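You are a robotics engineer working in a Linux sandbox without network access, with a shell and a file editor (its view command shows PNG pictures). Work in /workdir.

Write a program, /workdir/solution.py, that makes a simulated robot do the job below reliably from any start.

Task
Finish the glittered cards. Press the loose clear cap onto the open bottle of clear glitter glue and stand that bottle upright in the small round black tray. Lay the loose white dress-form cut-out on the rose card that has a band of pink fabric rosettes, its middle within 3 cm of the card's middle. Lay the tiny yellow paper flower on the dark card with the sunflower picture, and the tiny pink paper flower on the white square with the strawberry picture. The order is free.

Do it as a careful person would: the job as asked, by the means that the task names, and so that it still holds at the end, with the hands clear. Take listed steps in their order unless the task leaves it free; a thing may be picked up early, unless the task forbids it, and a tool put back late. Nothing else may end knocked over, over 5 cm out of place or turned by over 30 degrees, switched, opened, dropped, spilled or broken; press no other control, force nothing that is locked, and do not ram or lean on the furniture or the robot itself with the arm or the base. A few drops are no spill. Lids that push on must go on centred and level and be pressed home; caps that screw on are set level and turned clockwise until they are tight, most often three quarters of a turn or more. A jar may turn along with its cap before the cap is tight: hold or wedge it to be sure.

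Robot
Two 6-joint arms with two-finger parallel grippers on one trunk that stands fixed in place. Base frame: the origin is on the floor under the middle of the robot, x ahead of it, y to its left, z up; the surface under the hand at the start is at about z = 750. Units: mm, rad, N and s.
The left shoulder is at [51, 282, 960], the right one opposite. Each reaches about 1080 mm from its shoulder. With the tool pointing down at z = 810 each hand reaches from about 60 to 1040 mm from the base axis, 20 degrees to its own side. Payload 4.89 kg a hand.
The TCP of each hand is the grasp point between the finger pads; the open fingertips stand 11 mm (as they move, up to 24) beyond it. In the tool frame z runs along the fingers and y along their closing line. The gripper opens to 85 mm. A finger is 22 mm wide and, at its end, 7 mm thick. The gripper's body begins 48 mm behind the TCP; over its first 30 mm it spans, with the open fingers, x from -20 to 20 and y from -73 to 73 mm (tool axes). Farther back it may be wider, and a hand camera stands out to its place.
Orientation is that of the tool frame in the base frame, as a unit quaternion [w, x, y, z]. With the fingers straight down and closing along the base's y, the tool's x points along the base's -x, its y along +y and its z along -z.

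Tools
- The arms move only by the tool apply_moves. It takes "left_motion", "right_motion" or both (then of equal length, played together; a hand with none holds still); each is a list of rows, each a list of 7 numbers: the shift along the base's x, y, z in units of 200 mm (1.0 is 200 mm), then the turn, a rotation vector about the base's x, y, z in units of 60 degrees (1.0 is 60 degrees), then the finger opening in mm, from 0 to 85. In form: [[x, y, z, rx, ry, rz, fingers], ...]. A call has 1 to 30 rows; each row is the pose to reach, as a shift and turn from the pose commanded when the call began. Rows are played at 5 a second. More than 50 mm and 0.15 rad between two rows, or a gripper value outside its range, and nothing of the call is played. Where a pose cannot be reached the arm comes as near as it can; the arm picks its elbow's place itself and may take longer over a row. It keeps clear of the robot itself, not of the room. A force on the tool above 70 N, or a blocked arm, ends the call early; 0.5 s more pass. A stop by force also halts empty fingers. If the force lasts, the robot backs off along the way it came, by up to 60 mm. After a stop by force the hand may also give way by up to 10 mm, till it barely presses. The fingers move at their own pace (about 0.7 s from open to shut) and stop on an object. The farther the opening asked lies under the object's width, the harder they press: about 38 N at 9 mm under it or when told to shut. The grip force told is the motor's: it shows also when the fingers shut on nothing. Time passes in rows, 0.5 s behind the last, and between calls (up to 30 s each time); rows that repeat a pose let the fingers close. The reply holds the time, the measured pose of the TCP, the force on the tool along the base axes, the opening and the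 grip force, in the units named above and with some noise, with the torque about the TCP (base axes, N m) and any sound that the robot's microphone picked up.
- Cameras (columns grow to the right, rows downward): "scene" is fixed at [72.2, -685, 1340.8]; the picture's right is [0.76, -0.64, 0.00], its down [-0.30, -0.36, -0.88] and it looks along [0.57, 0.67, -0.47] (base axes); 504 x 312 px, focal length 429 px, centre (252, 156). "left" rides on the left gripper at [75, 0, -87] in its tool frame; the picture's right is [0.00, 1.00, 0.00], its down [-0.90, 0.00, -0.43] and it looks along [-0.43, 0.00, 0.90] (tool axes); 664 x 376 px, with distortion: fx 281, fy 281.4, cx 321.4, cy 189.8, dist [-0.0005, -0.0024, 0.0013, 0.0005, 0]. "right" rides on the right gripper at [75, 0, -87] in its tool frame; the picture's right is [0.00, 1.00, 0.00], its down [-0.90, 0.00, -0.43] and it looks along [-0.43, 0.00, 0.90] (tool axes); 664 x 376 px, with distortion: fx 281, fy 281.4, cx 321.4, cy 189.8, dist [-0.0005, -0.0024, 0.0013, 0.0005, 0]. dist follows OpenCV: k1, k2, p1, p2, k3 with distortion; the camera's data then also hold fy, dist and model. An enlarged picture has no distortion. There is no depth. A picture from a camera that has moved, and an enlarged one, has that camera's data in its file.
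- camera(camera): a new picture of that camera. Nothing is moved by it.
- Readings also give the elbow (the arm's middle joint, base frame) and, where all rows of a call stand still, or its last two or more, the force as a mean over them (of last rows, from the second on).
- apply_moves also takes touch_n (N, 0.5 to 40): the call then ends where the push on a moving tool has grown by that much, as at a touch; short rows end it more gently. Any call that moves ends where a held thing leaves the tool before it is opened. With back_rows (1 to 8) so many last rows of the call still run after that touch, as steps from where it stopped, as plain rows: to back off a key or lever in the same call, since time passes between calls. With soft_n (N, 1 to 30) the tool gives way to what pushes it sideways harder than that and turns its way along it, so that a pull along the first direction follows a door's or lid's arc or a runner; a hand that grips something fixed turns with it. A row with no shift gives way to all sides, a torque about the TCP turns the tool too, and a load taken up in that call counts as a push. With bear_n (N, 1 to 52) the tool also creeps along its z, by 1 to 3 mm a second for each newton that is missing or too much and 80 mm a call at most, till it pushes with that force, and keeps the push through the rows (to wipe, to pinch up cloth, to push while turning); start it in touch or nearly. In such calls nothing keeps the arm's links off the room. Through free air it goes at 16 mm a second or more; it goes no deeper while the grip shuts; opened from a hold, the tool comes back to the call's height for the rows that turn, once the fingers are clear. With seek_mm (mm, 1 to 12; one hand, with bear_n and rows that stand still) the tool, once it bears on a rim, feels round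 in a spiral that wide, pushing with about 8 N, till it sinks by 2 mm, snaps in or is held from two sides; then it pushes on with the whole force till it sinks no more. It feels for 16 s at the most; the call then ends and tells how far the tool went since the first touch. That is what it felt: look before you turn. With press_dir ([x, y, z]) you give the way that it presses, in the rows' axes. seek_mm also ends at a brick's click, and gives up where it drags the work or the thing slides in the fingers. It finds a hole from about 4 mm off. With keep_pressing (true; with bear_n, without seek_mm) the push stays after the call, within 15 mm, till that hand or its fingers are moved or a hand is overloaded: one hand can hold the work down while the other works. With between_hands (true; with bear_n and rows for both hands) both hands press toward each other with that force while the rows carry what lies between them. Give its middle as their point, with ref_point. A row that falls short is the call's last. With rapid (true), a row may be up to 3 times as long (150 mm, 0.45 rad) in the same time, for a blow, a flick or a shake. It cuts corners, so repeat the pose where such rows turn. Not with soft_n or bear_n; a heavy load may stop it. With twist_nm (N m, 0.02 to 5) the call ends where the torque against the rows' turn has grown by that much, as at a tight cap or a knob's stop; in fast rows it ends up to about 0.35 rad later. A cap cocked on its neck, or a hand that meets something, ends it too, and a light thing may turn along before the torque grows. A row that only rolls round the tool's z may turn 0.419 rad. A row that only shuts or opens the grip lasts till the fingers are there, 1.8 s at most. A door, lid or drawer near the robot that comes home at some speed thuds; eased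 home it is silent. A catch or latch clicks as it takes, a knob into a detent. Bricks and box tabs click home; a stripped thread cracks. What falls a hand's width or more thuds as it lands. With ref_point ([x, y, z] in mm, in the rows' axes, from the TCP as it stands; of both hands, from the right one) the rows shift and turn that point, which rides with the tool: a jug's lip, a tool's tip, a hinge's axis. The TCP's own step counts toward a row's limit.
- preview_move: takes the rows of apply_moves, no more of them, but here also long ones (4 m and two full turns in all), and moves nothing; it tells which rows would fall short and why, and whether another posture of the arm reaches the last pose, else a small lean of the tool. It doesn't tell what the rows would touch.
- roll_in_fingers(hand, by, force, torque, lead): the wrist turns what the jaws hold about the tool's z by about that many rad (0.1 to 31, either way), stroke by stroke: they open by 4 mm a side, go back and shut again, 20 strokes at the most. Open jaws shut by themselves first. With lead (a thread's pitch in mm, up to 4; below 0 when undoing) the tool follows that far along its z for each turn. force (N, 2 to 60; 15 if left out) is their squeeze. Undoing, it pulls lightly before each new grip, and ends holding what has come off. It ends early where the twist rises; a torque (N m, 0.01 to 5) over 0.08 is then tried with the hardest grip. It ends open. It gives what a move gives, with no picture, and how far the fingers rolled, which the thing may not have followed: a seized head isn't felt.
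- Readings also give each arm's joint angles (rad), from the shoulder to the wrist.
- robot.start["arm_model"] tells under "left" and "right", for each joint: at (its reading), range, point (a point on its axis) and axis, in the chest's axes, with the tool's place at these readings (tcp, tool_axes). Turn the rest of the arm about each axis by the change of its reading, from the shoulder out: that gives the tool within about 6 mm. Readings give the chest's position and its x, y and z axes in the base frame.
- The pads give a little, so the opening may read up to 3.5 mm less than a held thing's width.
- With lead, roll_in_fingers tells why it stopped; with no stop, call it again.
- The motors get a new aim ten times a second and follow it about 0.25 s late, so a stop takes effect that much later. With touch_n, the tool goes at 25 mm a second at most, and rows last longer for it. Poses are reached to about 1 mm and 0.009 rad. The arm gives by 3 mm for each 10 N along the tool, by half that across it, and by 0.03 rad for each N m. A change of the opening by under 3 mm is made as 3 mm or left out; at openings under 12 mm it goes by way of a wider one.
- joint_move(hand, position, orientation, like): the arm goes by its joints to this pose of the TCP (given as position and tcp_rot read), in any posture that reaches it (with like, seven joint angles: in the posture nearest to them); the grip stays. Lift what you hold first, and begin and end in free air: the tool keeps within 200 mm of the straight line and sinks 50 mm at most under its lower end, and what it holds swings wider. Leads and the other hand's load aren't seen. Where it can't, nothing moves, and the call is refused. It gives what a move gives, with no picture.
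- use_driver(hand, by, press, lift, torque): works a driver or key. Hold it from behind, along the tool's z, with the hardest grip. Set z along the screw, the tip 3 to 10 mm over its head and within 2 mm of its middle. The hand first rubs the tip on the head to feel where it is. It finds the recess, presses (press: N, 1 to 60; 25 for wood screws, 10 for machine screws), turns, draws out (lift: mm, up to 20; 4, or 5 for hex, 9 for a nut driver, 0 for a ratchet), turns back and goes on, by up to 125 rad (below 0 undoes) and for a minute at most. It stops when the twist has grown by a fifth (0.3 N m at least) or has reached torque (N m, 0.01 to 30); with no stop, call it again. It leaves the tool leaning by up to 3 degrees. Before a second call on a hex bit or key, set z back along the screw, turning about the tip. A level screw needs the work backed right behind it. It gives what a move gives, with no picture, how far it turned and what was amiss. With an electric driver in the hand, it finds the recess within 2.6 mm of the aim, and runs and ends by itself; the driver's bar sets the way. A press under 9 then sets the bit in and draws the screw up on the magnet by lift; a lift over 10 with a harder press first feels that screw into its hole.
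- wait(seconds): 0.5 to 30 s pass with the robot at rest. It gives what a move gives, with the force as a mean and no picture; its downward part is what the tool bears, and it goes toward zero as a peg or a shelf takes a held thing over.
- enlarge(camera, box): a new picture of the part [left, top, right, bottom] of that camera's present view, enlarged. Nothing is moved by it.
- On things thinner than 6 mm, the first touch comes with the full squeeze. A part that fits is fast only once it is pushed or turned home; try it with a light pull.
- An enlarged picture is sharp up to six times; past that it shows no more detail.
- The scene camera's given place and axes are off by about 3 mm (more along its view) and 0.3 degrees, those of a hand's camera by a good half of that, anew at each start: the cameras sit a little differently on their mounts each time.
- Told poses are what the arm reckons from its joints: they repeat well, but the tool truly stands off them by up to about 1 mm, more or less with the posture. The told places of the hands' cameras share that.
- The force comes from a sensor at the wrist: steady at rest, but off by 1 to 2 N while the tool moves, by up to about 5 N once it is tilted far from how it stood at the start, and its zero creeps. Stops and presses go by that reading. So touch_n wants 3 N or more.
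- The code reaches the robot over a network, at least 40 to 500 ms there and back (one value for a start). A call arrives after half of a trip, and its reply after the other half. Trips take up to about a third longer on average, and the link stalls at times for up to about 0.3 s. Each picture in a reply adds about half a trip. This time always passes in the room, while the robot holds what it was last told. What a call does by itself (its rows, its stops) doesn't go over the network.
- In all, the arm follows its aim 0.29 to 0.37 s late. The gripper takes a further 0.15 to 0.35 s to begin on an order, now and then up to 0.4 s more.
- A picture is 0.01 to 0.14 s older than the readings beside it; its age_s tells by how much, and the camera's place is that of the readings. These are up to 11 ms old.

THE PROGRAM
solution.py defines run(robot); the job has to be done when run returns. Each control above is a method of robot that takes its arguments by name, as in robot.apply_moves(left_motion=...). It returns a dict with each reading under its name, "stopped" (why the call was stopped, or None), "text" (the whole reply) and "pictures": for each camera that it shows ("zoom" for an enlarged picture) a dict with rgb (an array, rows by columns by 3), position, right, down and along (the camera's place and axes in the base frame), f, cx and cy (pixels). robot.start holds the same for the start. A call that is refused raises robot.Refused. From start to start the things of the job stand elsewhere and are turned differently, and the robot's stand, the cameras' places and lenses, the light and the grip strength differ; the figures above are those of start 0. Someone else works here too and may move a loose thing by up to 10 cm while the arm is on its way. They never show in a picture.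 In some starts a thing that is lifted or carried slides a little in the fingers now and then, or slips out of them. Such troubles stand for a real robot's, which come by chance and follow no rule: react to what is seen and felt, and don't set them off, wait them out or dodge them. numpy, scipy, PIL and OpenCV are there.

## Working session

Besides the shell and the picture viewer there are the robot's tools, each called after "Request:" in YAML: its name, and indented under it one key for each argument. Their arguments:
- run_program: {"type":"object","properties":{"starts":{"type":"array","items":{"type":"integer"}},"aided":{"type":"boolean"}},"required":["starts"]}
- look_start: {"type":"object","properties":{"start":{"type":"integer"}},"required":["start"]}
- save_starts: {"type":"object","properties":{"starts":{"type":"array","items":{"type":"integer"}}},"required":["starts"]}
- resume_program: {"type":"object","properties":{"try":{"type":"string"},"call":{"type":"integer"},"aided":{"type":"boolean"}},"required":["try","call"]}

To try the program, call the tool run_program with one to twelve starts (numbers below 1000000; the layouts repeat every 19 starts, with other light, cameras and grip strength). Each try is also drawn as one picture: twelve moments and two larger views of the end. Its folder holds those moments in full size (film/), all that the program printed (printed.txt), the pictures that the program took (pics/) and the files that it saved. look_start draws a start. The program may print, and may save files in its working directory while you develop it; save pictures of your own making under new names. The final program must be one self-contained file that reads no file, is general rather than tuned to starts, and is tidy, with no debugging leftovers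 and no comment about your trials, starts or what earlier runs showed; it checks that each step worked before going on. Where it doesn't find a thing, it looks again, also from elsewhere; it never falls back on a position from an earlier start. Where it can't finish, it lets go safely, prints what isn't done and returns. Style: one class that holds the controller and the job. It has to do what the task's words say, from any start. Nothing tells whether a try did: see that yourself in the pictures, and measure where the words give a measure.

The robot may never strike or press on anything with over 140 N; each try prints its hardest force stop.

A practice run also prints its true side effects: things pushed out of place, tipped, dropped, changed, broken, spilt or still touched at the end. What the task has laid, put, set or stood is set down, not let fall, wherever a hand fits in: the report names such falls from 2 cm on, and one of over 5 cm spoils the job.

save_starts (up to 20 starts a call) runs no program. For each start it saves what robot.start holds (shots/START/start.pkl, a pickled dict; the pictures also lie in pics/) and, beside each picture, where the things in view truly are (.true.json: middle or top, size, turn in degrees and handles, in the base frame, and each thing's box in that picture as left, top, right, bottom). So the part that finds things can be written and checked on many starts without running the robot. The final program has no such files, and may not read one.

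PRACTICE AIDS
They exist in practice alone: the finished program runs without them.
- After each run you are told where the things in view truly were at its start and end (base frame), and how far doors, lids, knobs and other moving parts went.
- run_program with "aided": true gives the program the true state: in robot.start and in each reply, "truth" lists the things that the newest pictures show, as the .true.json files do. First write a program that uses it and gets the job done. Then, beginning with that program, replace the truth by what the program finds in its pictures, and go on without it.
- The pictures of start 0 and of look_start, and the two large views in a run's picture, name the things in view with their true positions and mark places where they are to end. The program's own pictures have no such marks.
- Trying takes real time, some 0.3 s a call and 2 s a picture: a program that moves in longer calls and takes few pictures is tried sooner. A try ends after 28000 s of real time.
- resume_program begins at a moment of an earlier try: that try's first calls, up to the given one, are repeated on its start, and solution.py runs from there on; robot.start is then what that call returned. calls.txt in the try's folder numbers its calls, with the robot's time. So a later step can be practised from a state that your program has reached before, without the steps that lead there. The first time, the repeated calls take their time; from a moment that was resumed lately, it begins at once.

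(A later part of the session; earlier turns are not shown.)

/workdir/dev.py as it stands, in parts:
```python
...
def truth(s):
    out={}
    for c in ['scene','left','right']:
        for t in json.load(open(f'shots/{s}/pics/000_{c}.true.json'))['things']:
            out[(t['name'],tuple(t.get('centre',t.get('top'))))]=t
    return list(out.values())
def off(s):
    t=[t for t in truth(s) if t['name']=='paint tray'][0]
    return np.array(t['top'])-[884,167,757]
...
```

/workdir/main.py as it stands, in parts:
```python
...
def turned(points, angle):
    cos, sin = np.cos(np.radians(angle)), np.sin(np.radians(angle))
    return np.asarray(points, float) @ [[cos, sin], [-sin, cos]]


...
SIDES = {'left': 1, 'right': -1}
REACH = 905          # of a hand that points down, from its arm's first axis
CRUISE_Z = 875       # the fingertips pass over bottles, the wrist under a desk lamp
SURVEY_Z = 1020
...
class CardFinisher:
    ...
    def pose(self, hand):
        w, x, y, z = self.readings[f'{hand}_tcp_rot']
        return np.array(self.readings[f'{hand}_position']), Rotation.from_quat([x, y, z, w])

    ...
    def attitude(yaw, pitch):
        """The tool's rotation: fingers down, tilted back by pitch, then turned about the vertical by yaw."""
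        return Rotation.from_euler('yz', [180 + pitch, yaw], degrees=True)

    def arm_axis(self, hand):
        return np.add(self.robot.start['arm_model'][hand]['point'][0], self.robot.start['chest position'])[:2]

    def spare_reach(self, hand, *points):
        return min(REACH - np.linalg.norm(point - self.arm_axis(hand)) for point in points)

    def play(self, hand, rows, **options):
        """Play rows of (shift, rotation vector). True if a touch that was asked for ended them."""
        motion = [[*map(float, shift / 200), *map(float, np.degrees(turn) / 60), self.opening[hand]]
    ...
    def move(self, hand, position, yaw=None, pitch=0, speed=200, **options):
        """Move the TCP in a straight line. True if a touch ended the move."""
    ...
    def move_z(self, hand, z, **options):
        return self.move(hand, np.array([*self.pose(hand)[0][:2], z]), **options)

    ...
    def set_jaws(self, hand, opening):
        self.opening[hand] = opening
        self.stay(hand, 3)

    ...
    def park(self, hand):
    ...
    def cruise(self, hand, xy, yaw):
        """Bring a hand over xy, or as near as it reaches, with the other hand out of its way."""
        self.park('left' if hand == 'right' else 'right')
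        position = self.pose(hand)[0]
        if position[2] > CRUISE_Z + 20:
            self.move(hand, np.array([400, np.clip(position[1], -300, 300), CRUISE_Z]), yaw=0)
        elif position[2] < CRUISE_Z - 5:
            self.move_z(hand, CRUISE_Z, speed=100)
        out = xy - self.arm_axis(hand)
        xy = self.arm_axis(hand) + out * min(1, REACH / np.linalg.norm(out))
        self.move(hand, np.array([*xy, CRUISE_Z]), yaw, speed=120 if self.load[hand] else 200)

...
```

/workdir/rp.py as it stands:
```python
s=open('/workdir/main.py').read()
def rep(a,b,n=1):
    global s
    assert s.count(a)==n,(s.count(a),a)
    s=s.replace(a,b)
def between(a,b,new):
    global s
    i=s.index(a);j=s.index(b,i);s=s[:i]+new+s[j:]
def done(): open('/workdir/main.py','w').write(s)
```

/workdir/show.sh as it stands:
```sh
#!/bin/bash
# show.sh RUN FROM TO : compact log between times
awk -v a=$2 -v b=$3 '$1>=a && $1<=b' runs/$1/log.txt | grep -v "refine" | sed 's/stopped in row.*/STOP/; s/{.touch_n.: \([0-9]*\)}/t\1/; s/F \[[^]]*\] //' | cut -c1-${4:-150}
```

Request:
run_program:
  starts: [7,12,14,18]
  aided: true

```text
start 7: the program ran to its end; ended at 348 s after 179 calls; force stops 0; side effects: none; picture: runs/018_start7/film.png
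truly, at the start (base frame, mm): glitter glue bottle middle [376.0, -86.0, 791.0], turned 180.0 degrees; paint tray top [784.0, 167.0, 757.0], turned -90.0 degrees; chipboard dress form middle [438.0, 80.0, 752.0], turned -90.0 degrees; paper flower middle [480.0, -20.0, 753.0], turned -90.0 degrees; sunflower card middle [658.0, -99.0, 751.0], turned -92.0 degrees; paper flower middle [380.0, -20.0, 753.0], turned -90.0 degrees; strawberry card topper middle [776.0, -184.0, 750.0], turned -100.0 degrees; chiffon rosette middle [516.0, -270.0, 755.0]; paper pad middle [564.0, 246.0, 752.0], turned -110.0 degrees; chiffon rosette middle [508.0, -331.0, 755.0]; card kit pack middle [612.0, 271.0, 756.0], turned -110.0 degrees; blush rosette middle [722.0, 240.0, 786.0]; cream rosette middle [686.0, 273.0, 767.0]; coloured pencil middle [678.0, -321.0, 753.0], turned -168.0 degrees; glitter glue cap middle [400.0, -200.0, 760.0], turned -90.0 degrees; glitter glue cap middle [788.0, -325.0, 826.0], turned -102.0 degrees
truly, at the end (base frame, mm): glitter glue bottle middle [782.0, 167.0, 798.0], turned 135.0 degrees; paint tray top [784.0, 167.0, 757.0], turned -90.0 degrees; chipboard dress form middle [735.0, 13.0, 762.0], turned -79.0 degrees; rose card middle [726.0, 29.0, 758.0], turned -75.0 degrees; paper flower middle [658.0, -99.0, 755.0], turned -90.0 degrees; sunflower card middle [658.0, -99.0, 751.0], turned -92.0 degrees; paper flower middle [777.0, -184.0, 754.0], turned -90.0 degrees; strawberry card topper middle [776.0, -184.0, 750.0], turned -100.0 degrees; chiffon ribbon middle [512.0, -598.0, 750.0], its own corners [[484.0, -486.0, 750.0], [484.0, -708.0, 751.0], [534.0, -711.0, 750.0], [534.0, -488.0, 750.0]], 100% lying open; felt wiper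 middle [525.0, -770.0, 765.0], turned -80.0 degrees; crumpled paper scrap middle [569.0, -700.0, 761.0]; rubber stamp middle [630.0, -660.0, 763.0], turned -95.0 degrees; rubber stamp middle [620.0, -755.0, 763.0], turned -82.0 degrees; chiffon rosette middle [508.0, -331.0, 755.0]; old card front middle [605.0, -415.0, 750.0], turned -94.0 degrees
truly, parts that move: punch lever turns from 0 (shut) to 20 (open) degrees: -0 at the start, -0 to -0 on the way, -0 at the end; punch ram slides from 0 (shut) to 16 (open) mm: -0 at the start, -0 to -0 on the way, -0 at the end; front flap turns from 0 (shut) to 175 (open) degrees: -0 at the start, -0 to -0 on the way, -0 at the end; tab key slides from 0 (shut) to 3 (open) mm: -0 at the start, -0 to -0 on the way, -0 at the end; accent key slides from 0 (shut) to 3 (open) mm: -0 at the start, -0 to -0 on the way, -0 at the end; caps lock key slides from 0 (shut) to 3 (open) mm: -0 at the start, -0 to -0 on the way, -0 at the end; one key slides from 0 (shut) to 3 (open) mm: -0 at the start, -0 to -0 on the way, -0 at the end; shift key slides from 0 (shut) to 3 (open) mm: -0 at the start, -0 to -0 on the way, -0 at the end
Setback: the dress form slipped out of the fingers.

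start 12: the program ran to its end; ended at 361 s after 184 calls; force stops 0; side effects: none; picture: runs/018_start12/film.png
truly, at the start (base frame, mm): glitter glue bottle middle [404.0, -261.0, 791.0], turned 107.0 degrees; paint tray top [784.0, 267.0, 757.0], turned -90.0 degrees; chipboard dress form middle [438.0, 180.0, 752.0], turned -90.0 degrees; paper flower middle [480.0, 80.0, 753.0], turned -90.0 degrees; sunflower card middle [658.0, 1.0, 751.0], turned -92.0 degrees; paper flower middle [380.0, 80.0, 753.0], turned -90.0 degrees; strawberry card topper middle [776.0, -84.0, 750.0], turned -100.0 degrees; chiffon rosette middle [508.0, -231.0, 755.0]; chiffon rosette middle [516.0, -170.0, 755.0]; old card front middle [605.0, -315.0, 750.0], turned -94.0 degrees; glitter glue cap middle [400.0, -100.0, 760.0], turned -90.0 degrees; coloured pencil middle [678.0, -221.0, 753.0], turned -168.0 degrees; glitter glue cap middle [788.0, -225.0, 826.0], turned -102.0 degrees; paper pad middle [564.0, 346.0, 752.0], turned -110.0 degrees; glitter glue cap middle [800.0, -285.0, 826.0], turned -102.0 degrees; card kit pack middle [612.0, 371.0, 756.0], turned -110.0 degrees
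truly, at the end (base frame, mm): glitter glue bottle middle [784.0, 266.0, 798.0], turned 107.0 degrees; paint tray top [784.0, 267.0, 757.0], turned -90.0 degrees; chipboard dress form middle [736.0, 113.0, 762.0], turned -74.0 degrees; rose card middle [725.0, 131.0, 758.0], turned -76.0 degrees; sunflower card middle [658.0, 1.0, 751.0], turned -91.0 degrees; paper flower middle [775.0, -84.0, 753.0], turned -90.0 degrees; strawberry card topper middle [776.0, -84.0, 750.0], turned -100.0 degrees; felt wiper middle [525.0, -670.0, 765.0], turned -80.0 degrees; chiffon ribbon middle [512.0, -498.0, 750.0], its own corners [[484.0, -386.0, 750.0], [484.0, -608.0, 751.0], [534.0, -611.0, 750.0], [534.0, -388.0, 750.0]], 100% lying open; crumpled paper scrap middle [569.0, -600.0, 761.0]; rubber stamp middle [620.0, -655.0, 763.0], turned -82.0 degrees; circle punch middle [585.0, 505.0, 775.0], turned -90.0 degrees; rubber stamp middle [630.0, -560.0, 763.0], turned -95.0 degrees
truly, parts that move: punch lever turns from 0 (shut) to 20 (open) degrees: -0 at the start, -0 to -0 on the way, -0 at the end; punch ram slides from 0 (shut) to 16 (open) mm: -0 at the start, -0 to -0 on the way, -0 at the end; front flap turns from 0 (shut) to 175 (open) degrees: -0 at the start, -0 to -0 on the way, -0 at the end; scale on key slides from 0 (shut) to 1 (open) mm: -0 at the start, -0 to -0 on the way, -0 at the end; control key slides from 0 (shut) to 3 (open) mm: -0 at the start, -0 to -0 on the way, -0 at the end; fn key slides from 0 (shut) to 3 (open) mm: -0 at the start, -0 to -0 on the way, -0 at the end; shift key slides from 0 (shut) to 3 (open) mm: -0 at the start, -0 to -0 on the way, -0 at the end; scale tare key slides from 0 (shut) to 1 (open) mm: -0 at the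 start, -0 to -0 on the way, -0 at the end
Setback: the dress form slipped out of the fingers.

start 14: the program ran to its end; ended at 330 s after 174 calls; force stops 0; side effects: none; picture: runs/018_start14/film.png
truly, at the start (base frame, mm): glitter glue bottle middle [418.0, -105.0, 791.0], turned -77.0 degrees; paint tray top [834.0, 217.0, 757.0], turned -90.0 degrees; chipboard dress form middle [488.0, 130.0, 752.0], turned -90.0 degrees; rose card middle [775.0, 78.0, 758.0], turned -74.0 degrees; paper flower middle [530.0, 30.0, 753.0], turned -90.0 degrees; sunflower card middle [708.0, -49.0, 751.0], turned -92.0 degrees; paper flower middle [430.0, 30.0, 753.0], turned -90.0 degrees; strawberry card topper middle [826.0, -134.0, 750.0], turned -100.0 degrees; glitter glue cap middle [850.0, -335.0, 826.0], turned -102.0 degrees; glitter glue cap middle [838.0, -275.0, 826.0], turned -102.0 degrees; old card front middle [655.0, -365.0, 750.0], turned -94.0 degrees; coloured pencil middle [728.0, -271.0, 753.0], turned -168.0 degrees; glitter glue bottle middle [850.0, -335.0, 791.0], turned -102.0 degrees; glitter glue bottle middle [838.0, -275.0, 791.0], turned -102.0 degrees; card blank middle [720.0, -485.0, 750.0], turned -87.0 degrees; chiffon rosette middle [558.0, -281.0, 755.0]
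truly, at the end (base frame, mm): glitter glue bottle middle [834.0, 217.0, 798.0], turned -78.0 degrees; paint tray top [834.0, 217.0, 757.0], turned -90.0 degrees; chipboard dress form middle [787.0, 64.0, 763.0], turned -74.0 degrees; paper flower middle [707.0, -50.0, 755.0], turned -90.0 degrees; sunflower card middle [708.0, -49.0, 751.0], turned -92.0 degrees; paper flower middle [827.0, -134.0, 753.0], turned -90.0 degrees; strawberry card topper middle [826.0, -134.0, 750.0], turned -100.0 degrees; chiffon ribbon middle [562.0, -548.0, 750.0], its own corners [[534.0, -436.0, 750.0], [534.0, -658.0, 751.0], [584.0, -661.0, 750.0], [584.0, -438.0, 750.0]], 100% lying open; felt wiper middle [575.0, -720.0, 765.0], turned -80.0 degrees; crumpled paper scrap middle [619.0, -650.0, 761.0]
truly, parts that move: punch lever turns from 0 (shut) to 20 (open) degrees: -0 at the start, -0 to -0 on the way, -0 at the end; punch ram slides from 0 (shut) to 16 (open) mm: -0 at the start, -0 to -0 on the way, -0 at the end; alt key slides from 0 (shut) to 3 (open) mm: -0 at the start, -0 to -0 on the way, -0 at the end; fn key slides from 0 (shut) to 3 (open) mm: -0 at the start, -0 to -0 on the way, -0 at the end; scale tare key slides from 0 (shut) to 1 (open) mm: -0 at the start, -0 to -0 on the way, -0 at the end; scale on key slides from 0 (shut) to 1 (open) mm: -0 at the start, -0 to -0 on the way, -0 at the end; x key slides from 0 (shut) to 3 (open) mm: -0 at the start, -0 to -0 on the way, -0 at the end; z key slides from 0 (shut) to 3 (open) mm: -0 at the start, -0 to -0 on the way, -0 at the end
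Setback: the dress form slipped out of the fingers.

start 18: the program ran to its end; ended at 729 s after 324 calls; force stops 0; side effects: glue crystal/cap on the floor; picture: runs/018_start18/film.png
truly, at the start (base frame, mm): glitter glue bottle middle [284.0, -274.0, 791.0], turned 56.0 degrees; paint tray top [784.0, 117.0, 757.0], turned -90.0 degrees; chipboard dress form middle [438.0, 30.0, 752.0], turned -90.0 degrees; paper flower middle [480.0, -70.0, 753.0], turned -90.0 degrees; sunflower card middle [658.0, -149.0, 751.0], turned -92.0 degrees; paper flower middle [380.0, -70.0, 753.0], turned -90.0 degrees; strawberry card topper middle [776.0, -234.0, 750.0], turned -100.0 degrees; chiffon rosette middle [516.0, -320.0, 755.0]; chiffon rosette middle [508.0, -381.0, 755.0]; paper pad middle [564.0, 196.0, 752.0], turned -110.0 degrees; card kit pack middle [612.0, 221.0, 756.0], turned -110.0 degrees; glitter glue cap middle [788.0, -375.0, 826.0], turned -102.0 degrees; blush rosette middle [722.0, 190.0, 786.0]; coloured pencil middle [678.0, -371.0, 753.0], turned -168.0 degrees; powder jar lid middle [728.0, 180.0, 776.0], turned -90.0 degrees; left trim rosette middle [661.0, -1.0, 760.0]
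truly, at the end (base frame, mm): glitter glue bottle middle [284.0, -274.0, 791.0], turned 56.0 degrees; paint tray top [784.0, 117.0, 757.0], turned -90.0 degrees; chipboard dress form middle [738.0, -38.0, 763.0], turned -73.0 degrees; rose card middle [726.0, -22.0, 758.0], turned -74.0 degrees; paper flower middle [657.0, -151.0, 755.0], turned -90.0 degrees; sunflower card middle [658.0, -149.0, 751.0], turned -92.0 degrees; paper flower middle [776.0, -234.0, 753.0], turned -90.0 degrees; strawberry card topper middle [776.0, -234.0, 750.0], turned -100.0 degrees; chiffon ribbon middle [512.0, -648.0, 750.0], its own corners [[484.0, -536.0, 750.0], [484.0, -758.0, 751.0], [534.0, -761.0, 750.0], [534.0, -538.0, 750.0]], 100% lying open; bead tub middle [530.0, 740.0, 778.0], turned -90.0 degrees; card blank middle [575.0, 610.0, 750.0], turned -4.0 degrees; crumpled paper scrap middle [569.0, -750.0, 761.0]; card strip middle [555.0, 465.0, 750.0], turned -86.0 degrees; chiffon rosette middle [508.0, -381.0, 755.0]; rubber stamp middle [630.0, -710.0, 763.0], turned -95.0 degrees; old card front middle [605.0, -465.0, 750.0], turned -94.0 degrees
truly, parts that move: punch lever turns from 0 (shut) to 20 (open) degrees: -0 at the start, -0 to -0 on the way, -0 at the end; punch ram slides from 0 (shut) to 16 (open) mm: -0 at the start, -0 to -0 on the way, -0 at the end; right ctrl key slides from 0 (shut) to 3 (open) mm: -0 at the start, -0 to -0 on the way, -0 at the end; left arrow key slides from 0 (shut) to 3 (open) mm: -0 at the start, -0 to -0 on the way, -0 at the end; menu key slides from 0 (shut) to 3 (open) mm: -0 at the start, -0 to -0 on the way, -0 at the end; down arrow key slides from 0 (shut) to 3 (open) mm: -0 at the start, -0 to -0 on the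 way, -0 at the end; opt key slides from 0 (shut) to 3 (open) mm: -0 at the start, -0 to -0 on the way, -0 at the end; front flap turns from 0 (shut) to 175 (open) degrees: -0 at the start, -0 to -0 on the way, -0 at the end
Setback: the cap slipped out of the fingers.
Setback: the cap slipped out of the fingers.
Setback: the cap is not where it was seen.
Setback: the cap is not where it was seen.
Setback: the cap was not found.
Setback: the left hand cannot reach [ 303. -275.  875.].
Setback: the left hand cannot reach [ 303. -275.  875.].
Setback: the left hand cannot reach [ 303. -275.  875.].
Setback: the left hand cannot reach [ 303. -275.  875.].
Setback: the left hand cannot reach [ 303. -275.  875.].
Setback: the left hand cannot reach [ 303. -275.  875.].
Setback: the left hand cannot reach [ 303. -275.  875.].
Setback: the left hand cannot reach [ 303. -275.  875.].
Setback: the left hand cannot reach [ 303. -275.  875.].
Setback: the left hand cannot reach [ 303. -275.  875.].
Setback: the dress form slipped out of the fingers.
Setback: the jaws missed the dress form.
Setback: the cap was not found.
Setback: the left hand cannot reach [ 303. -275.  875.].
Setback: the left hand cannot reach [ 303. -275.  875.].
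Setback: the left hand cannot reach [ 303. -275.  875.].
Setback: the left hand cannot reach [ 303. -275.  875.].
Setback: the left hand cannot reach [ 303. -275.  875.].
Setback: the left hand cannot reach [ 303. -275.  875.].
Setback: the left hand cannot reach [ 303. -275.  875.].
Setback: the left hand cannot reach [ 303. -275.  875.].
Setback: the left hand cannot reach [ 303. -275.  875.].
Setback: the left hand cannot reach [ 303. -275.  875.].
Not done: the cap is not on the bottle.
Not done: the bottle is not on the tray.
```

```bash
cd /workdir; ./show.sh 018_start18 25 260 135 | grep -v "look [0-9]" | sed 's/r glue cap/cap/; s/^ *//; s/   */ /g' | head -120
```

```text
35.5 l 6 [560.7, 230.1, 1019.8] [0.0, 0.0] gap 85.2 0.1 
46.3 r 6 [560.1, -230.3, 1019.8] [0.0, 0.0] gap 85.2 0.1 
46.3 TRUE rose card [725, -22, 758] -74.0 5
46.3 SURVEY bottle ['yellow flower [482.5, -70.8] 54 0.97', 'bottle [282.1, -276.1] 0 0.97', 'dress form [436.1, 28.4] 0 0.97', 'pink
46.3 HARNESS moved bottle
58.3 l 13 [280.2, 620.4, 979.9] [0.0, -20.0] gap 85.2 0.1 
60.5 r 6 [399.5, -230.6, 875.0] [0.0, -20.0] gap 85.2 0.1 
63.6 r 10 [198.0, -280.6, 874.1] [0.0, 0.0] gap 85.2 0.1 
63.6 MEASURE bottle [183.0, -266.0] -> None
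67.2 r 10 [281.2, -266.7, 875.5] [-50.0, 0.0] gap 85.2 0.0 
71.9 r 10 [295.6, -288.6, 875.1] [0.0, 0.0] gap 85.2 0.0 
71.9 MEASURE bottle [283.0, -274.0] -> bottle [282.8, -273.8] 0 0.96
77.7 r 19 [295.2, -258.4, 875.1] [-50.0, 0.0] gap 85.2 0.0 
77.7 MEASURE bottle [283.0, -274.0] -> bottle [283.4, -275.3] 0 0.93
77.7 BIAS {'right': array([-0.97905547, -0.39162219])}
81.8 r 10 [418.7, -251.7, 874.8] [50.0, 0.0] gap 85.2 0.1 
81.8 MEASURE cap [398.0, -252.0] -> cap [399.8, -250.2] 0 0.68
84.3 r 1 [399.6, -250.7, 875.1] [0.0, 0.0] gap 30.4 0.1 
89.2 r 20 t3 [399.3, -250.0, 782.3] [0.0, 0.0] gap 30.4 0.1 
91.8 r 15 t3 [399.6, -249.8, 773.7] [0.0, 0.0] gap 30.4 0.0 STOP
93.0 r 1 [399.4, -249.8, 776.5] [0.0, 0.0] gap 30.4 0.1 
94.9 r 3 [399.5, -249.9, 776.6] [0.0, 0.0] gap 13.6 27.5 
94.9 TRUE cap [400, -249, 762] -90.0 6
96.9 r 5 [399.8, -250.2, 875.1] [0.0, 0.0] gap 13.6 27.6 
96.9 TRUE cap [400, -249, 860] -90.0 6
98.8 r 5 [304.1, -275.5, 874.8] [0.0, 0.0] gap 2.8 0.1 STOP
98.8 TRUE cap [338, -267, 760] -90.0 0
98.8 TROUBLE RuntimeError('the cap slipped out of the fingers')
98.8 BIAS {'right': array([-0.97905547, -0.39162219])}
100.8 r 2 [377.9, -260.9, 874.6] [0.0, -0.0] gap 85.2 0.1 
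100.8 MEASURE cap [357.0, -261.0] -> cap [337.7, -267.1] 0 0.64
102.7 r 1 [356.6, -267.4, 874.6] [0.0, 0.0] gap 85.2 0.1 
102.7 MEASURE cap [338.0, -267.0] -> cap [337.9, -266.9] 0 0.72
105.6 r 3 [338.3, -267.0, 875.9] [0.0, 0.0] gap 29.4 0.0 
110.6 r 20 t3 [338.1, -267.3, 782.3] [15.0, 0.0] gap 29.4 0.0 
113.1 r 15 t3 [338.4, -267.1, 773.7] [15.0, 0.0] gap 29.4 0.1 STOP
114.3 r 1 [337.0, -266.2, 776.6] [15.0, 0.0] gap 29.4 0.1 
116.2 r 3 [337.1, -266.2, 776.9] [15.0, 0.0] gap 12.1 20.5 
116.2 TRUE cap [333, -267, 761] -102.0 2
118.1 r 5 [336.8, -266.5, 874.5] [15.0, 0.0] gap 3.7 0.0 STOP
118.1 TRUE cap [236, -165, 775] 145.0 41
118.1 TROUBLE RuntimeError('the cap slipped out of the fingers')
118.1 BIAS {'right': array([-0.97905547, -0.39162219])}
120.0 r 1 [356.5, -260.8, 875.2] [15.0, -0.0] gap 85.2 0.0 ['heard: thud, thud']
120.0 MEASURE cap [337.0, -266.0] -> None
122.2 r 3 [287.0, -266.0, 875.2] [15.0, 0.0] gap 85.2 0.1 
124.6 r 2 [279.7, -211.4, 875.4] [0.0, 0.0] gap 85.2 0.1 
127.1 r 3 [343.1, -207.9, 874.9] [0.0, 0.0] gap 85.2 0.1 
127.1 MEASURE cap [337.0, -266.0] -> None
129.6 r 4 [279.2, -321.2, 874.3] [15.0, 0.0] gap 85.2 0.0 
132.1 r 3 [370.8, -313.8, 875.4] [0.0, 0.0] gap 85.2 0.1 
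132.1 MEASURE cap [337.0, -266.0] -> None
132.1 TROUBLE RuntimeError('the cap is not where it was seen')
134.5 r 3 [430.4, -314.1, 874.5] [15.0, 0.0] gap 85.2 0.0 
137.2 r 9 [279.7, -620.4, 980.1] [0.0, 0.0] gap 85.2 0.0 
140.3 l 10 [339.5, 229.5, 1019.6] [0.0, 0.0] gap 85.2 0.1 
145.7 r 10 [338.9, -229.4, 1020.7] [0.0, 0.0] gap 85.2 0.1 
150.3 l 6 [560.1, 229.8, 1020.1] [0.0, 0.0] gap 85.2 0.0 
155.0 r 6 [560.6, -230.3, 1020.2] [0.0, 0.0] gap 85.2 0.1 
155.0 SURVEY cap ['yellow flower [482.5, -70.8] 54 0.97', 'bottle [283.4, -275.3] 0 0.93', 'dress form [436.1, 28.4] 0 0.97', 'pink fl
160.8 l 13 [279.7, 619.3, 979.8] [0.0, -20.0] gap 85.2 0.0 
163.0 r 6 [399.8, -229.7, 875.0] [0.0, -20.0] gap 85.2 0.0 
165.6 r 8 [679.6, -198.7, 875.0] [0.0, 0.0] gap 85.2 0.0 
165.6 MEASURE cap [659.0, -199.0] -> None
167.7 r 2 [608.5, -199.3, 875.4] [0.0, 0.0] gap 85.2 0.0 
170.6 r 5 [768.7, -210.1, 874.6] [0.0, 0.0] gap 85.2 0.0 
170.6 MEASURE cap [749.0, -211.0] -> None
172.8 r 2 [809.5, -231.6, 874.8] [0.0, 0.0] gap 85.2 0.0 
172.8 MEASURE cap [789.0, -231.0] -> None
175.9 r 7 [568.2, -143.6, 875.3] [0.0, 0.0] gap 85.2 0.0 
179.1 r 6 [761.7, -1.4, 874.3] [0.0, 0.0] gap 85.2 0.0 
179.1 MEASURE cap [742.0, -57.0] -> None
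181.9 r 5 [807.7, -177.0, 876.1] [0.0, 0.0] gap 85.2 0.1 
181.9 MEASURE cap [787.0, -231.0] -> None
184.4 r 4 [679.4, -144.2, 874.5] [0.0, 0.0] gap 85.2 0.0 
184.4 MEASURE cap [659.0, -199.0] -> None
186.9 r 4 [568.3, -252.8, 874.8] [0.0, 0.0] gap 85.2 0.1 
190.0 r 6 [768.6, -269.6, 875.6] [0.0, 0.0] gap 85.2 0.1 
190.0 MEASURE cap [748.0, -214.0] -> None
192.1 r 2 [808.1, -286.0, 874.8] [0.0, 0.0] gap 85.2 0.1 
192.1 MEASURE cap [789.0, -231.0] -> None
194.6 r 4 [678.6, -253.7, 875.0] [0.0, 0.0] gap 85.2 0.0 
194.6 MEASURE cap [659.0, -199.0] -> None
194.6 TROUBLE RuntimeError('the cap is not where it was seen')
197.7 r 7 [430.1, -253.9, 874.9] [0.0, 0.0] gap 85.2 0.0 
200.9 r 11 [280.1, -619.7, 979.7] [0.0, 0.0] gap 85.2 0.1 
203.8 l 10 [339.9, 229.9, 1019.9] [0.0, 0.0] gap 85.2 0.0 
209.3 r 10 [339.6, -230.0, 1020.5] [0.0, 0.0] gap 85.2 0.0 
214.0 l 6 [560.2, 230.2, 1020.2] [0.0, 0.0] gap 85.2 0.1 
218.4 r 6 [560.5, -230.2, 1019.6] [0.0, 0.0] gap 85.2 0.2 
222.8 l 5 [420.0, 319.6, 1020.1] [0.0, -20.0] gap 85.2 0.1 
227.6 r 5 [419.8, -140.2, 1020.6] [0.0, -20.0] gap 85.2 0.0 
231.9 l 4 [539.7, 320.1, 1019.7] [0.0, 0.0] gap 85.2 0.0 
235.9 r 4 [539.7, -139.7, 1019.3] [0.0, 0.0] gap 85.2 0.0 
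240.7 l 8 [290.0, 140.5, 1020.0] [0.0, -20.0] gap 85.2 0.0 
245.7 r 8 [289.6, -320.1, 1020.1] [0.0, -20.0] gap 85.2 0.0 
250.2 l 6 [509.8, 140.2, 1019.8] [0.0, 0.0] gap 85.2 0.0 
254.5 r 6 [510.3, -319.3, 1019.7] [0.0, 0.0] gap 85.2 0.1 
254.5 SURVEY cap ['yellow flower [482.5, -70.8] 54 0.97', 'bottle [283.4, -275.3] 0 0.93', 'dress form [436.1, 28.4] 0 0.97', 'pink fl
254.5 TROUBLE RuntimeError('the cap was not found')
254.5 DELIVER bottle
254.5 HARNESS moved tray
259.5 r 10 [280.5, -620.3, 980.3] [0.0, -20.0] gap 85.2 0.1 
```

```bash
cd /workdir; ./show.sh 018_start18 259 300 135 | grep -v "look [0-9]" | sed 's/r glue cap/cap/; s/^ *//; s/   */ /g' | head -24
cat > exp2.txt <<'EOF'

class Exp(CardFinisher):
    def work(self):
        f=open('log.txt','w')
        print({k:v for k,v in self.robot.start['arm_model']['left'].items() if k in('range','point')},file=f)
        self.park('right'); h='left'
        self.cruise(h,np.array([500,0.]),0)
        p,rot=self.pose(h)
        first=True
        for z,yaw in ((875,0),(796,0),(775,60),(775,-60),(875,90),(875,-90)):
            print('z',z,'yaw',yaw,file=f)
            turn=list(np.degrees((self.attitude(yaw,0)*rot.inv()).as_rotvec())/60)
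            for x in (240,280,320,360,400,480):
                ys=list(range(100,-500,-25))
                rows=[[*((np.array([x,y,z])-p)/200),*turn,50] for y in ys]
                r=self.robot.preview_move(left_motion=[[float(v) for v in row] for row in rows])
                print(x,r['text'][:420 if first else 150].replace('\n',' '),file=f,flush=True); first=False
def run(robot): Exp(robot).work()
EOF
cat main.py exp2.txt > solution.py
```

```text
259.5 r 10 [280.5, -620.3, 980.3] [0.0, -20.0] gap 85.2 0.1 
261.4 l 5 [400.0, 139.5, 875.2] [0.0, -20.0] gap 85.2 0.1 
264.6 l 11 [784.3, 13.5, 874.7] [0.0, 0.0] gap 85.2 0.1 
264.6 MEASURE tray [764.0, 13.0] -> None
266.6 l 2 [713.2, 12.6, 875.0] [0.0, 0.0] gap 85.2 0.0 
268.9 l 4 [802.5, 117.0, 875.3] [0.0, 0.0] gap 85.2 0.1 
268.9 TRUE paint tray [784, 117, 761] -90.0 0
268.9 MEASURE tray [782.0, 117.0] -> tray [781.8, 118.1] 0 0.92
273.8 l 16 [320.3, -261.1, 875.2] [0.0, 0.0] gap 85.2 0.0 
273.8 TROUBLE RuntimeError('the left hand cannot reach [ 303. -275. 875.]')
273.8 DELIVER bottle
278.1 l 16 [802.3, 118.3, 875.0] [0.0, -0.0] gap 85.2 0.1 
278.1 MEASURE tray [782.0, 118.0] -> tray [781.8, 118.1] 0 0.92
282.9 l 16 [320.4, -262.7, 874.4] [0.0, 0.0] gap 85.2 0.1 
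282.9 TROUBLE RuntimeError('the left hand cannot reach [ 303. -275. 875.]')
282.9 DELIVER bottle
287.0 l 16 [802.7, 118.6, 875.1] [-0.0, 0.0] gap 85.2 0.1 
287.0 MEASURE tray [782.0, 118.0] -> tray [781.8, 118.1] 0 0.93
291.8 l 16 [320.4, -261.3, 875.3] [0.0, 0.0] gap 85.2 0.0 
291.8 TROUBLE RuntimeError('the left hand cannot reach [ 303. -275. 875.]')
291.8 DELIVER bottle
296.1 l 16 [802.3, 118.5, 874.4] [0.0, -0.0] gap 85.2 0.0 
296.1 MEASURE tray [782.0, 118.0] -> tray [781.8, 118.1] 0 0.92
```

Request:
run_program:
  starts: [18]

```text
start 18: the program ran to its end; ended at 19 s after 39 calls; force stops 0; side effects: none; picture: runs/019_start18/film.png
truly, at the start (base frame, mm): glitter glue bottle middle [284.0, -274.0, 791.0], turned 56.0 degrees; paint tray top [784.0, 117.0, 757.0], turned -90.0 degrees; chipboard dress form middle [438.0, 30.0, 752.0], turned -90.0 degrees; paper flower middle [480.0, -70.0, 753.0], turned -90.0 degrees; sunflower card middle [658.0, -149.0, 751.0], turned -92.0 degrees; paper flower middle [380.0, -70.0, 753.0], turned -90.0 degrees; strawberry card topper middle [776.0, -234.0, 750.0], turned -100.0 degrees; chiffon rosette middle [516.0, -320.0, 755.0]; chiffon rosette middle [508.0, -381.0, 755.0]; paper pad middle [564.0, 196.0, 752.0], turned -110.0 degrees; card kit pack middle [612.0, 221.0, 756.0], turned -110.0 degrees; glitter glue cap middle [788.0, -375.0, 826.0], turned -102.0 degrees; blush rosette middle [722.0, 190.0, 786.0]; coloured pencil middle [678.0, -371.0, 753.0], turned -168.0 degrees; powder jar lid middle [728.0, 180.0, 776.0], turned -90.0 degrees; left trim rosette middle [661.0, -1.0, 760.0]
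truly, at the end (base frame, mm): glitter glue bottle middle [284.0, -274.0, 791.0], turned 56.0 degrees; paint tray top [784.0, 117.0, 757.0], turned -90.0 degrees; chipboard dress form middle [438.0, 30.0, 752.0], turned -90.0 degrees; paper flower middle [480.0, -70.0, 753.0], turned -90.0 degrees; sunflower card middle [658.0, -149.0, 751.0], turned -92.0 degrees; paper flower middle [380.0, -70.0, 753.0], turned -90.0 degrees; strawberry card topper middle [776.0, -234.0, 750.0], turned -100.0 degrees; left trim rosette middle [661.0, -1.0, 760.0]; middle trim rosette middle [671.0, -37.0, 761.0]; right trim rosette middle [683.0, -75.0, 762.0]; paper pad middle [564.0, 196.0, 752.0], turned -110.0 degrees; front flap middle [722.0, -16.0, 760.0], turned to -0.0 degrees (shut 0.0, open 175.0); sealed kraft envelope middle [659.0, -161.0, 750.0], turned -92.0 degrees; chipboard tag middle [710.0, 126.0, 756.0], turned -90.0 degrees; card kit pack middle [612.0, 221.0, 756.0], turned -110.0 degrees; chipboard ring middle [725.0, 113.0, 756.0], turned -90.0 degrees
truly, parts that move: front flap turns from 0 (shut) to 175 (open) degrees: -0 at the start, -0 to -0 on the way, -0 at the end
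```

```bash
cd /workdir; cut -c1-520 runs/019_start18/log.txt | head -3; cut -c1-130 runs/019_start18/log.txt | tail -n +4
```

```text
{'range': [[-2.96706, 2.96706], [-1.65806, 1.95477], [0.0, 0.0], [0.03491, 2.86234], [-1.15192, 4.76475], [-2.96706, 2.96706], [-3.05433, 3.05433]], 'point': [[60.0, 420.0, 0.0], [15.8, 289.3, 0.0], [15.8, 289.3, 0.0], [126.6, 390.1, 418.7], [494.8, 265.7, 367.4], [454.2, 145.4, 367.4], [549.0, 113.3, 267.5]]}
z 875 yaw 0
240 left hand would fall short: row 14, 15, 16, 17, 18, 19, 20, 21, 22, 23, 24 (row 14: the arm would meet the other arm; short by 9.0 mm and 0.0 rad; no clear posture reaches the last pose from here)
280 left hand would fall short: row 16, 17, 18, 19, 20, 21, 22, 23, 24 (row 16: the arm would meet the other arm; short by 26.0 mm
320 left hand would fall short: row 16, 17, 18, 19, 20, 21, 22, 23, 24 (row 16: the arm would meet the other arm; short by 15.0 mm
360 left hand would fall short: row 18, 19, 20, 21, 22, 23, 24 (row 18: the arm would meet the other arm; short by 10.0 mm and 0.0
400 left hand would fall short: row 23, 24 (row 23: joint 3 at its end (1 is at the shoulder); short by 23.0 mm and 0.0 rad; no cl
480 left hand would fall short: row 21, 22, 23, 24 (row 21: joint 3 at its end (1 is at the shoulder); short by 9.0 mm and 0.0 rad
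z 796 yaw 0
240 left hand would fall short: row 15, 16, 17, 18, 19, 20, 21, 22, 23, 24 (row 15: the arm would meet the other arm; short by 16.
280 left hand would fall short: row 16, 17, 18, 19, 20, 21, 22, 23, 24 (row 16: the arm would meet the other arm; short by 6.0 mm 
320 left hand would fall short: row 18, 19, 20, 21, 22, 23, 24 (row 18: the arm would meet the other arm; short by 14.0 mm and 0.0
360 left hand would fall short: row 24 (row 24: joint 3 at its end (1 is at the shoulder); short by 21.0 mm and 0.0 rad; no clear 
400 left hand would fall short: row 23, 24 (row 23: joint 3 at its end (1 is at the shoulder); short by 10.0 mm and 0.0 rad; no cl
480 left hand would fall short: row 22, 23, 24 (row 22: joint 3 at its end (1 is at the shoulder); short by 21.0 mm and 0.0 rad; n
z 775 yaw 60
240 left hand would fall short: row 15, 16, 17, 18, 19, 20, 21, 22, 23, 24 (row 15: the arm would meet the other arm; short by 16.
280 left hand would fall short: row 16, 17, 18, 19, 20, 21, 22, 23, 24 (row 16: the arm would meet the other arm; short by 6.0 mm 
320 left hand would fall short: row 19, 20, 21, 22, 23, 24 (row 19: the arm would meet the other arm; short by 6.0 mm and 0.0 rad;
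360 left hand would fall short: row 23, 24 (row 23: the arm would meet the other arm; short by 24.0 mm and 0.0 rad; no clear postu
400 left hand would fall short: row 23, 24 (row 23: joint 3 at its end (1 is at the shoulder); short by 9.0 mm and 0.0 rad; no cle
480 left hand would fall short: row 22, 23, 24 (row 22: joint 3 at its end (1 is at the shoulder); short by 20.0 mm and 0.0 rad; n
z 775 yaw -60
240 left hand would fall short: row 15, 16, 17, 18, 19, 20, 21, 22, 23, 24 (row 15: the arm would meet the other arm; short by 16.
280 left hand would fall short: row 16, 17, 18, 19, 20, 21, 22, 23, 24 (row 16: the arm would meet the other arm; short by 6.0 mm 
320 left hand would fall short: row 19, 20, 21, 22, 23, 24 (row 19: the arm would meet the other arm; short by 5.0 mm and 0.0 rad;
360 left hand would fall short: row 23, 24 (row 23: the arm would meet the other arm; short by 24.0 mm and 0.0 rad; no clear postu
400 left hand would fall short: row 23, 24 (row 23: joint 3 at its end (1 is at the shoulder); short by 8.0 mm and 0.0 rad; no cle
480 left hand would fall short: row 22, 23, 24 (row 22: joint 3 at its end (1 is at the shoulder); short by 20.0 mm and 0.0 rad; n
z 875 yaw 90
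240 left hand would fall short: row 13, 14, 15, 16, 17, 18, 19, 20, 21, 22, 23, 24 (row 13: the arm would meet the other arm; shor
280 left hand would fall short: row 16, 17, 18, 19, 20, 21, 22, 23, 24 (row 16: the arm would meet the other arm; short by 27.0 mm
320 left hand would fall short: row 17, 18, 19, 20, 21, 22, 23, 24 (row 17: the arm would meet the other arm; short by 3.0 mm and 
360 left hand would fall short: row 23, 24 (row 23: joint 3 at its end (1 is at the shoulder); short by 8.0 mm and 0.0 rad; no cle
400 left hand would fall short: row 23, 24 (row 23: joint 3 at its end (1 is at the shoulder); short by 23.0 mm and 0.0 rad; no cl
480 left hand would fall short: row 21, 22, 23, 24 (row 21: joint 3 at its end (1 is at the shoulder); short by 9.0 mm and 0.0 rad
z 875 yaw -90
240 left hand would fall short: row 14, 15, 16, 17, 18, 19, 20, 21, 22, 23, 24 (row 14: the arm would meet the other arm; short by
280 left hand would fall short: row 16, 17, 18, 19, 20, 21, 22, 23, 24 (row 16: the arm would meet the other arm; short by 14.0 mm
320 left hand would fall short: row 17, 18, 19, 20, 21, 22, 23, 24 (row 17: the arm would meet the other arm; short by 3.0 mm and 
360 left hand would fall short: row 23, 24 (row 23: joint 3 at its end (1 is at the shoulder); short by 8.0 mm and 0.0 rad; no cle
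400 left hand would fall short: row 23, 24 (row 23: joint 3 at its end (1 is at the shoulder); short by 23.0 mm and 0.0 rad; no cl
480 left hand would fall short: row 21, 22, 23, 24 (row 21: joint 3 at its end (1 is at the shoulder); short by 9.0 mm and 0.0 rad
```

```bash
cd /workdir; python - <<'EOF'
from dev import *
def spare(side,p): return min(905-np.hypot(p[0]-60,p[1]-420*side), side*p[1]+0.6*p[0]+55)
for s in range(19):
    T=truth(s); o=off(s)
    b=[t['centre'] for t in T if t['name']=='glitter glue bottle' and t['centre'][0]<600][0]
    tray=o[:2]+[884,167]; cap=o[:2]+[500,-200]
    print(s,b[:2],tray,'bottle L %.0f R %.0f'%(spare(1,b),spare(-1,b)),'tray L %.0f R %.0f'%(spare(1,tray),spare(-1,tray)),'cap-bottle %.0f'%np.linalg.norm(cap-b[:2]), 'edge %.0f'%(b[0]-320-o[0]))
EOF
```

```text
0 [467.0, -156.0] [884. 167.] bottle L 179 R 420 tray L 43 R -107 cap-bottle 55 edge 147
1 [356.0, -245.0] [784. 267.] bottle L 24 R 514 tray L 165 R -93 cap-bottle 152 edge 136
2 [372.0, -241.0] [834. 167.] bottle L 37 R 519 tray L 91 R -66 cap-bottle 88 edge 102
3 [467.0, -186.0] [784. 167.] bottle L 149 R 436 tray L 138 R -27 cap-bottle 68 edge 247
4 [322.0, -160.0] [784. 167.] bottle L 88 R 408 tray L 138 R -27 cap-bottle 88 edge 102
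5 [414.0, -372.0] [834.  67.] bottle L -69 R 548 tray L 54 R -9 cap-bottle 80 edge 144
6 [464.0, -351.0] [784. 117.] bottle L -18 R 495 tray L 120 R 4 cap-bottle 120 edge 244
7 [376.0, -86.0] [784. 167.] bottle L 195 R 367 tray L 138 R -27 cap-bottle 116 edge 156
8 [312.0, -228.0] [834. 217.] bottle L 14 R 470 tray L 105 R -97 cap-bottle 159 edge 42
9 [459.0, 133.0] [834. 267.] bottle L 414 R 197 tray L 116 R -130 cap-bottle 233 edge 189
10 [543.0, -112.0] [884.  67.] bottle L 186 R 332 tray L 9 R -52 cap-bottle 193 edge 223
11 [349.0, -202.0] [784. 267.] bottle L 62 R 466 tray L 165 R -93 cap-bottle 114 edge 129
12 [404.0, -261.0] [784. 267.] bottle L 36 R 526 tray L 165 R -93 cap-bottle 161 edge 184
13 [569.0, -202.0] [884. 167.] bottle L 101 R 351 tray L 43 R -107 cap-bottle 69 edge 249
14 [418.0, -105.0] [834. 217.] bottle L 201 R 411 tray L 105 R -97 cap-bottle 55 edge 148
15 [402.0, -334.0] [834. 117.] bottle L -38 R 552 tray L 74 R -37 cap-bottle 97 edge 132
16 [283.0, -249.0] [784. 117.] bottle L -24 R 474 tray L 120 R 4 cap-bottle 117 edge 63
17 [330.0, -367.0] [834.  67.] bottle L -114 R 620 tray L 54 R -9 cap-bottle 137 edge 60
18 [284.0, -274.0] [784. 117.] bottle L -49 R 499 tray L 120 R 4 cap-bottle 118 edge 64
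```

```bash
cd /workdir; python - <<'EOF'
from rp import *
rep('''    def spare_reach(self, hand, *points):
        return min(REACH - np.linalg.norm(point - self.arm_axis(hand)) for point in points)
''','''    def spare_reach(self, hand, *points):
        """How far these points lie within a hand's reach."""
        return min(min(REACH - np.linalg.norm(point - self.arm_axis(hand)),
                       np.interp(point[0], *CROSSING) + SIDES[hand] * point[1]) for point in points)
''')
rep('''        xy = self.arm_axis(hand) + out * min(1, REACH / np.linalg.norm(out))
        self.move(hand, np.array([*xy, CRUISE_Z]), yaw, speed''','''        x, y = self.arm_axis(hand) + out * min(1, REACH / np.linalg.norm(out))
        y -= SIDES[hand] * min(0, np.interp(x, *CROSSING) + SIDES[hand] * y)
        self.move(hand, np.array([x, y, CRUISE_Z]), yaw, speed''')
rep('''CRUISE_Z = 875 ''','''CROSSING = (240, 330, 410), (195, 250, 400)  # at each x, how far past the middle a hand gets before the arms meet
CRUISE_Z = 875 ''')
done()
EOF
cat > exp3.txt <<'EOF'

class Exp(CardFinisher):
    def true(self):
        t=[t for t in self.readings.get('truth') or [] if 'glue cap' in t['name'] and np.linalg.norm(np.array(t['centre'][:2])-self.home)<150]
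        return (np.array(t[0]['centre']), t[0]['yaw'], t[0]['tilt']) if t else None
    def work(self):
        f=open('log.txt','w'); rng=np.random.default_rng(int(self.robot.start['right_position'][2]*10)); h='right'
        self.park('left')
        c=[np.array(t['top']) for t in self.robot.start['truth'] if 'paint tray' in t['name']][0]+[-384,-367,0]
        home=self.home=c[:2].copy()
        self.opening[h]=30
        self.cruise(h,home,0)
        for i in range(N):
            closing,tips=CONF[i%len(CONF)]
            e=rng.uniform(-1.5,1.5,2)
            xy=c[:2]+e; yaw=rng.uniform(-30,30)
            self.move(h,np.array([*xy,800]),yaw)
            self.move(h,np.array([*xy,773.5+tips+rng.uniform(-.4,.4)]),yaw,speed=60)
            z=self.pose(h)[0][2]
            try:
                self.set_jaws(h,closing)
                g=self.readings['right_finger_gap'],self.readings['right_grasp_force']
                self.move_z(h,z+12,speed=50)
                t1=self.true(); p=self.pose(h)[0]
                print(CONF[i%len(CONF)],g,self.readings['right_finger_gap'],'in hand',np.round(turned(t1[0][:2]-p[:2],-yaw),1),round(p[2]-t1[0][2],1),'tilt',t1[2],'was',np.round(turned(-e,-yaw),1),file=f,flush=True)
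                self.move(h,np.array([*home,z+12]),yaw)
                self.move_z(h,z,speed=30)
            except RuntimeError as err:
                print(i,'err',str(err)[-70:],file=f,flush=True)
            self.set_jaws(h,30)
            self.move_z(h,800,speed=60)
            c,a,t=self.true()
            if t>10: print('dead',c,t,file=f,flush=True); break
def run(robot): Exp(robot).work()
EOF
(cat main.py; echo "N=30; CONF=[(3,3),(9,3),(3,1),(9,1)]"; cat exp3.txt) > solution.py; python -m py_compile solution.py
```

```text
(no output)
```

Request:
run_program:
  starts: [1,8]
  aided: true

```text
start 1: the program ran to its end; ended at 332 s after 243 calls; force stops 0; side effects: none; picture: runs/020_start1/film.png
truly, at the start (base frame, mm): glitter glue bottle middle [356.0, -245.0, 791.0], turned -5.0 degrees; paint tray top [784.0, 267.0, 757.0], turned -90.0 degrees; chipboard dress form middle [438.0, 180.0, 752.0], turned -90.0 degrees; paper flower middle [480.0, 80.0, 753.0], turned -90.0 degrees; sunflower card middle [658.0, 1.0, 751.0], turned -92.0 degrees; paper flower middle [380.0, 80.0, 753.0], turned -90.0 degrees; strawberry card topper middle [776.0, -84.0, 750.0], turned -100.0 degrees; chiffon rosette middle [508.0, -231.0, 755.0]; blush rosette middle [722.0, 340.0, 786.0]; chiffon rosette middle [516.0, -170.0, 755.0]; left trim rosette middle [661.0, 149.0, 760.0]; paper pad middle [564.0, 346.0, 752.0], turned -110.0 degrees; powder jar lid middle [728.0, 330.0, 776.0], turned -90.0 degrees; chipboard tag middle [710.0, 276.0, 756.0], turned -90.0 degrees; card kit pack middle [612.0, 371.0, 756.0], turned -110.0 degrees; chipboard ring middle [725.0, 263.0, 756.0], turned -90.0 degrees
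truly, at the end (base frame, mm): glitter glue bottle middle [356.0, -245.0, 791.0], turned -5.0 degrees; paint tray top [784.0, 267.0, 757.0], turned -90.0 degrees; chipboard dress form middle [438.0, 180.0, 752.0], turned -90.0 degrees; paper flower middle [480.0, 80.0, 753.0], turned -90.0 degrees; sunflower card middle [658.0, 1.0, 751.0], turned -92.0 degrees; paper flower middle [380.0, 80.0, 753.0], turned -90.0 degrees; strawberry card topper middle [776.0, -84.0, 750.0], turned -100.0 degrees; glitter glue cap middle [399.0, -100.0, 760.0], turned -72.0 degrees; chiffon rosette middle [516.0, -170.0, 755.0]; chiffon rosette middle [508.0, -231.0, 755.0]; sealed kraft envelope middle [659.0, -11.0, 750.0], turned -92.0 degrees; old card front middle [605.0, -315.0, 750.0], turned -94.0 degrees; coloured pencil middle [678.0, -221.0, 753.0], turned -168.0 degrees; right trim rosette middle [683.0, 75.0, 762.0]; middle trim rosette middle [671.0, 113.0, 761.0]; card strip middle [555.0, 615.0, 750.0], turned -86.0 degrees
truly, parts that move: punch lever turns from 0 (shut) to 20 (open) degrees: -0 at the start, -0 to -0 on the way, -0 at the end

start 8: the program ran to its end; ended at 342 s after 243 calls; force stops 0; side effects: none; picture: runs/020_start8/film.png
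truly, at the start (base frame, mm): glitter glue bottle middle [312.0, -228.0, 791.0], turned -91.0 degrees; paint tray top [834.0, 217.0, 757.0], turned -90.0 degrees; chipboard dress form middle [488.0, 130.0, 752.0], turned -90.0 degrees; rose card middle [775.0, 78.0, 758.0], turned -74.0 degrees; paper flower middle [530.0, 30.0, 753.0], turned -90.0 degrees; sunflower card middle [708.0, -49.0, 751.0], turned -92.0 degrees; paper flower middle [430.0, 30.0, 753.0], turned -90.0 degrees; strawberry card topper middle [826.0, -134.0, 750.0], turned -100.0 degrees; old card front middle [655.0, -365.0, 750.0], turned -94.0 degrees; glitter glue cap middle [850.0, -335.0, 826.0], turned -102.0 degrees; glitter glue cap middle [838.0, -275.0, 826.0], turned -102.0 degrees; chiffon rosette middle [558.0, -281.0, 755.0]; coloured pencil middle [728.0, -271.0, 753.0], turned -168.0 degrees; card blank middle [720.0, -485.0, 750.0], turned -87.0 degrees; chiffon rosette middle [566.0, -220.0, 755.0]; glitter glue bottle middle [850.0, -335.0, 791.0], turned -102.0 degrees
truly, at the end (base frame, mm): glitter glue bottle middle [312.0, -228.0, 791.0], turned -91.0 degrees; paint tray top [834.0, 217.0, 757.0], turned -90.0 degrees; chipboard dress form middle [488.0, 130.0, 752.0], turned -90.0 degrees; paper flower middle [530.0, 30.0, 753.0], turned -90.0 degrees; sunflower card middle [708.0, -49.0, 751.0], turned -92.0 degrees; paper flower middle [430.0, 30.0, 753.0], turned -90.0 degrees; strawberry card topper middle [826.0, -134.0, 750.0], turned -100.0 degrees; glitter glue cap middle [451.0, -150.0, 760.0], turned -38.0 degrees; chiffon rosette middle [566.0, -220.0, 755.0]; chiffon rosette middle [558.0, -281.0, 755.0]; sealed kraft envelope middle [709.0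, -61.0, 750.0], turned -92.0 degrees; old card front middle [655.0, -365.0, 750.0], turned -94.0 degrees; coloured pencil middle [728.0, -271.0, 753.0], turned -168.0 degrees; right trim rosette middle [733.0, 25.0, 762.0]; middle trim rosette middle [721.0, 63.0, 761.0]; left trim rosette middle [711.0, 99.0, 760.0]
```

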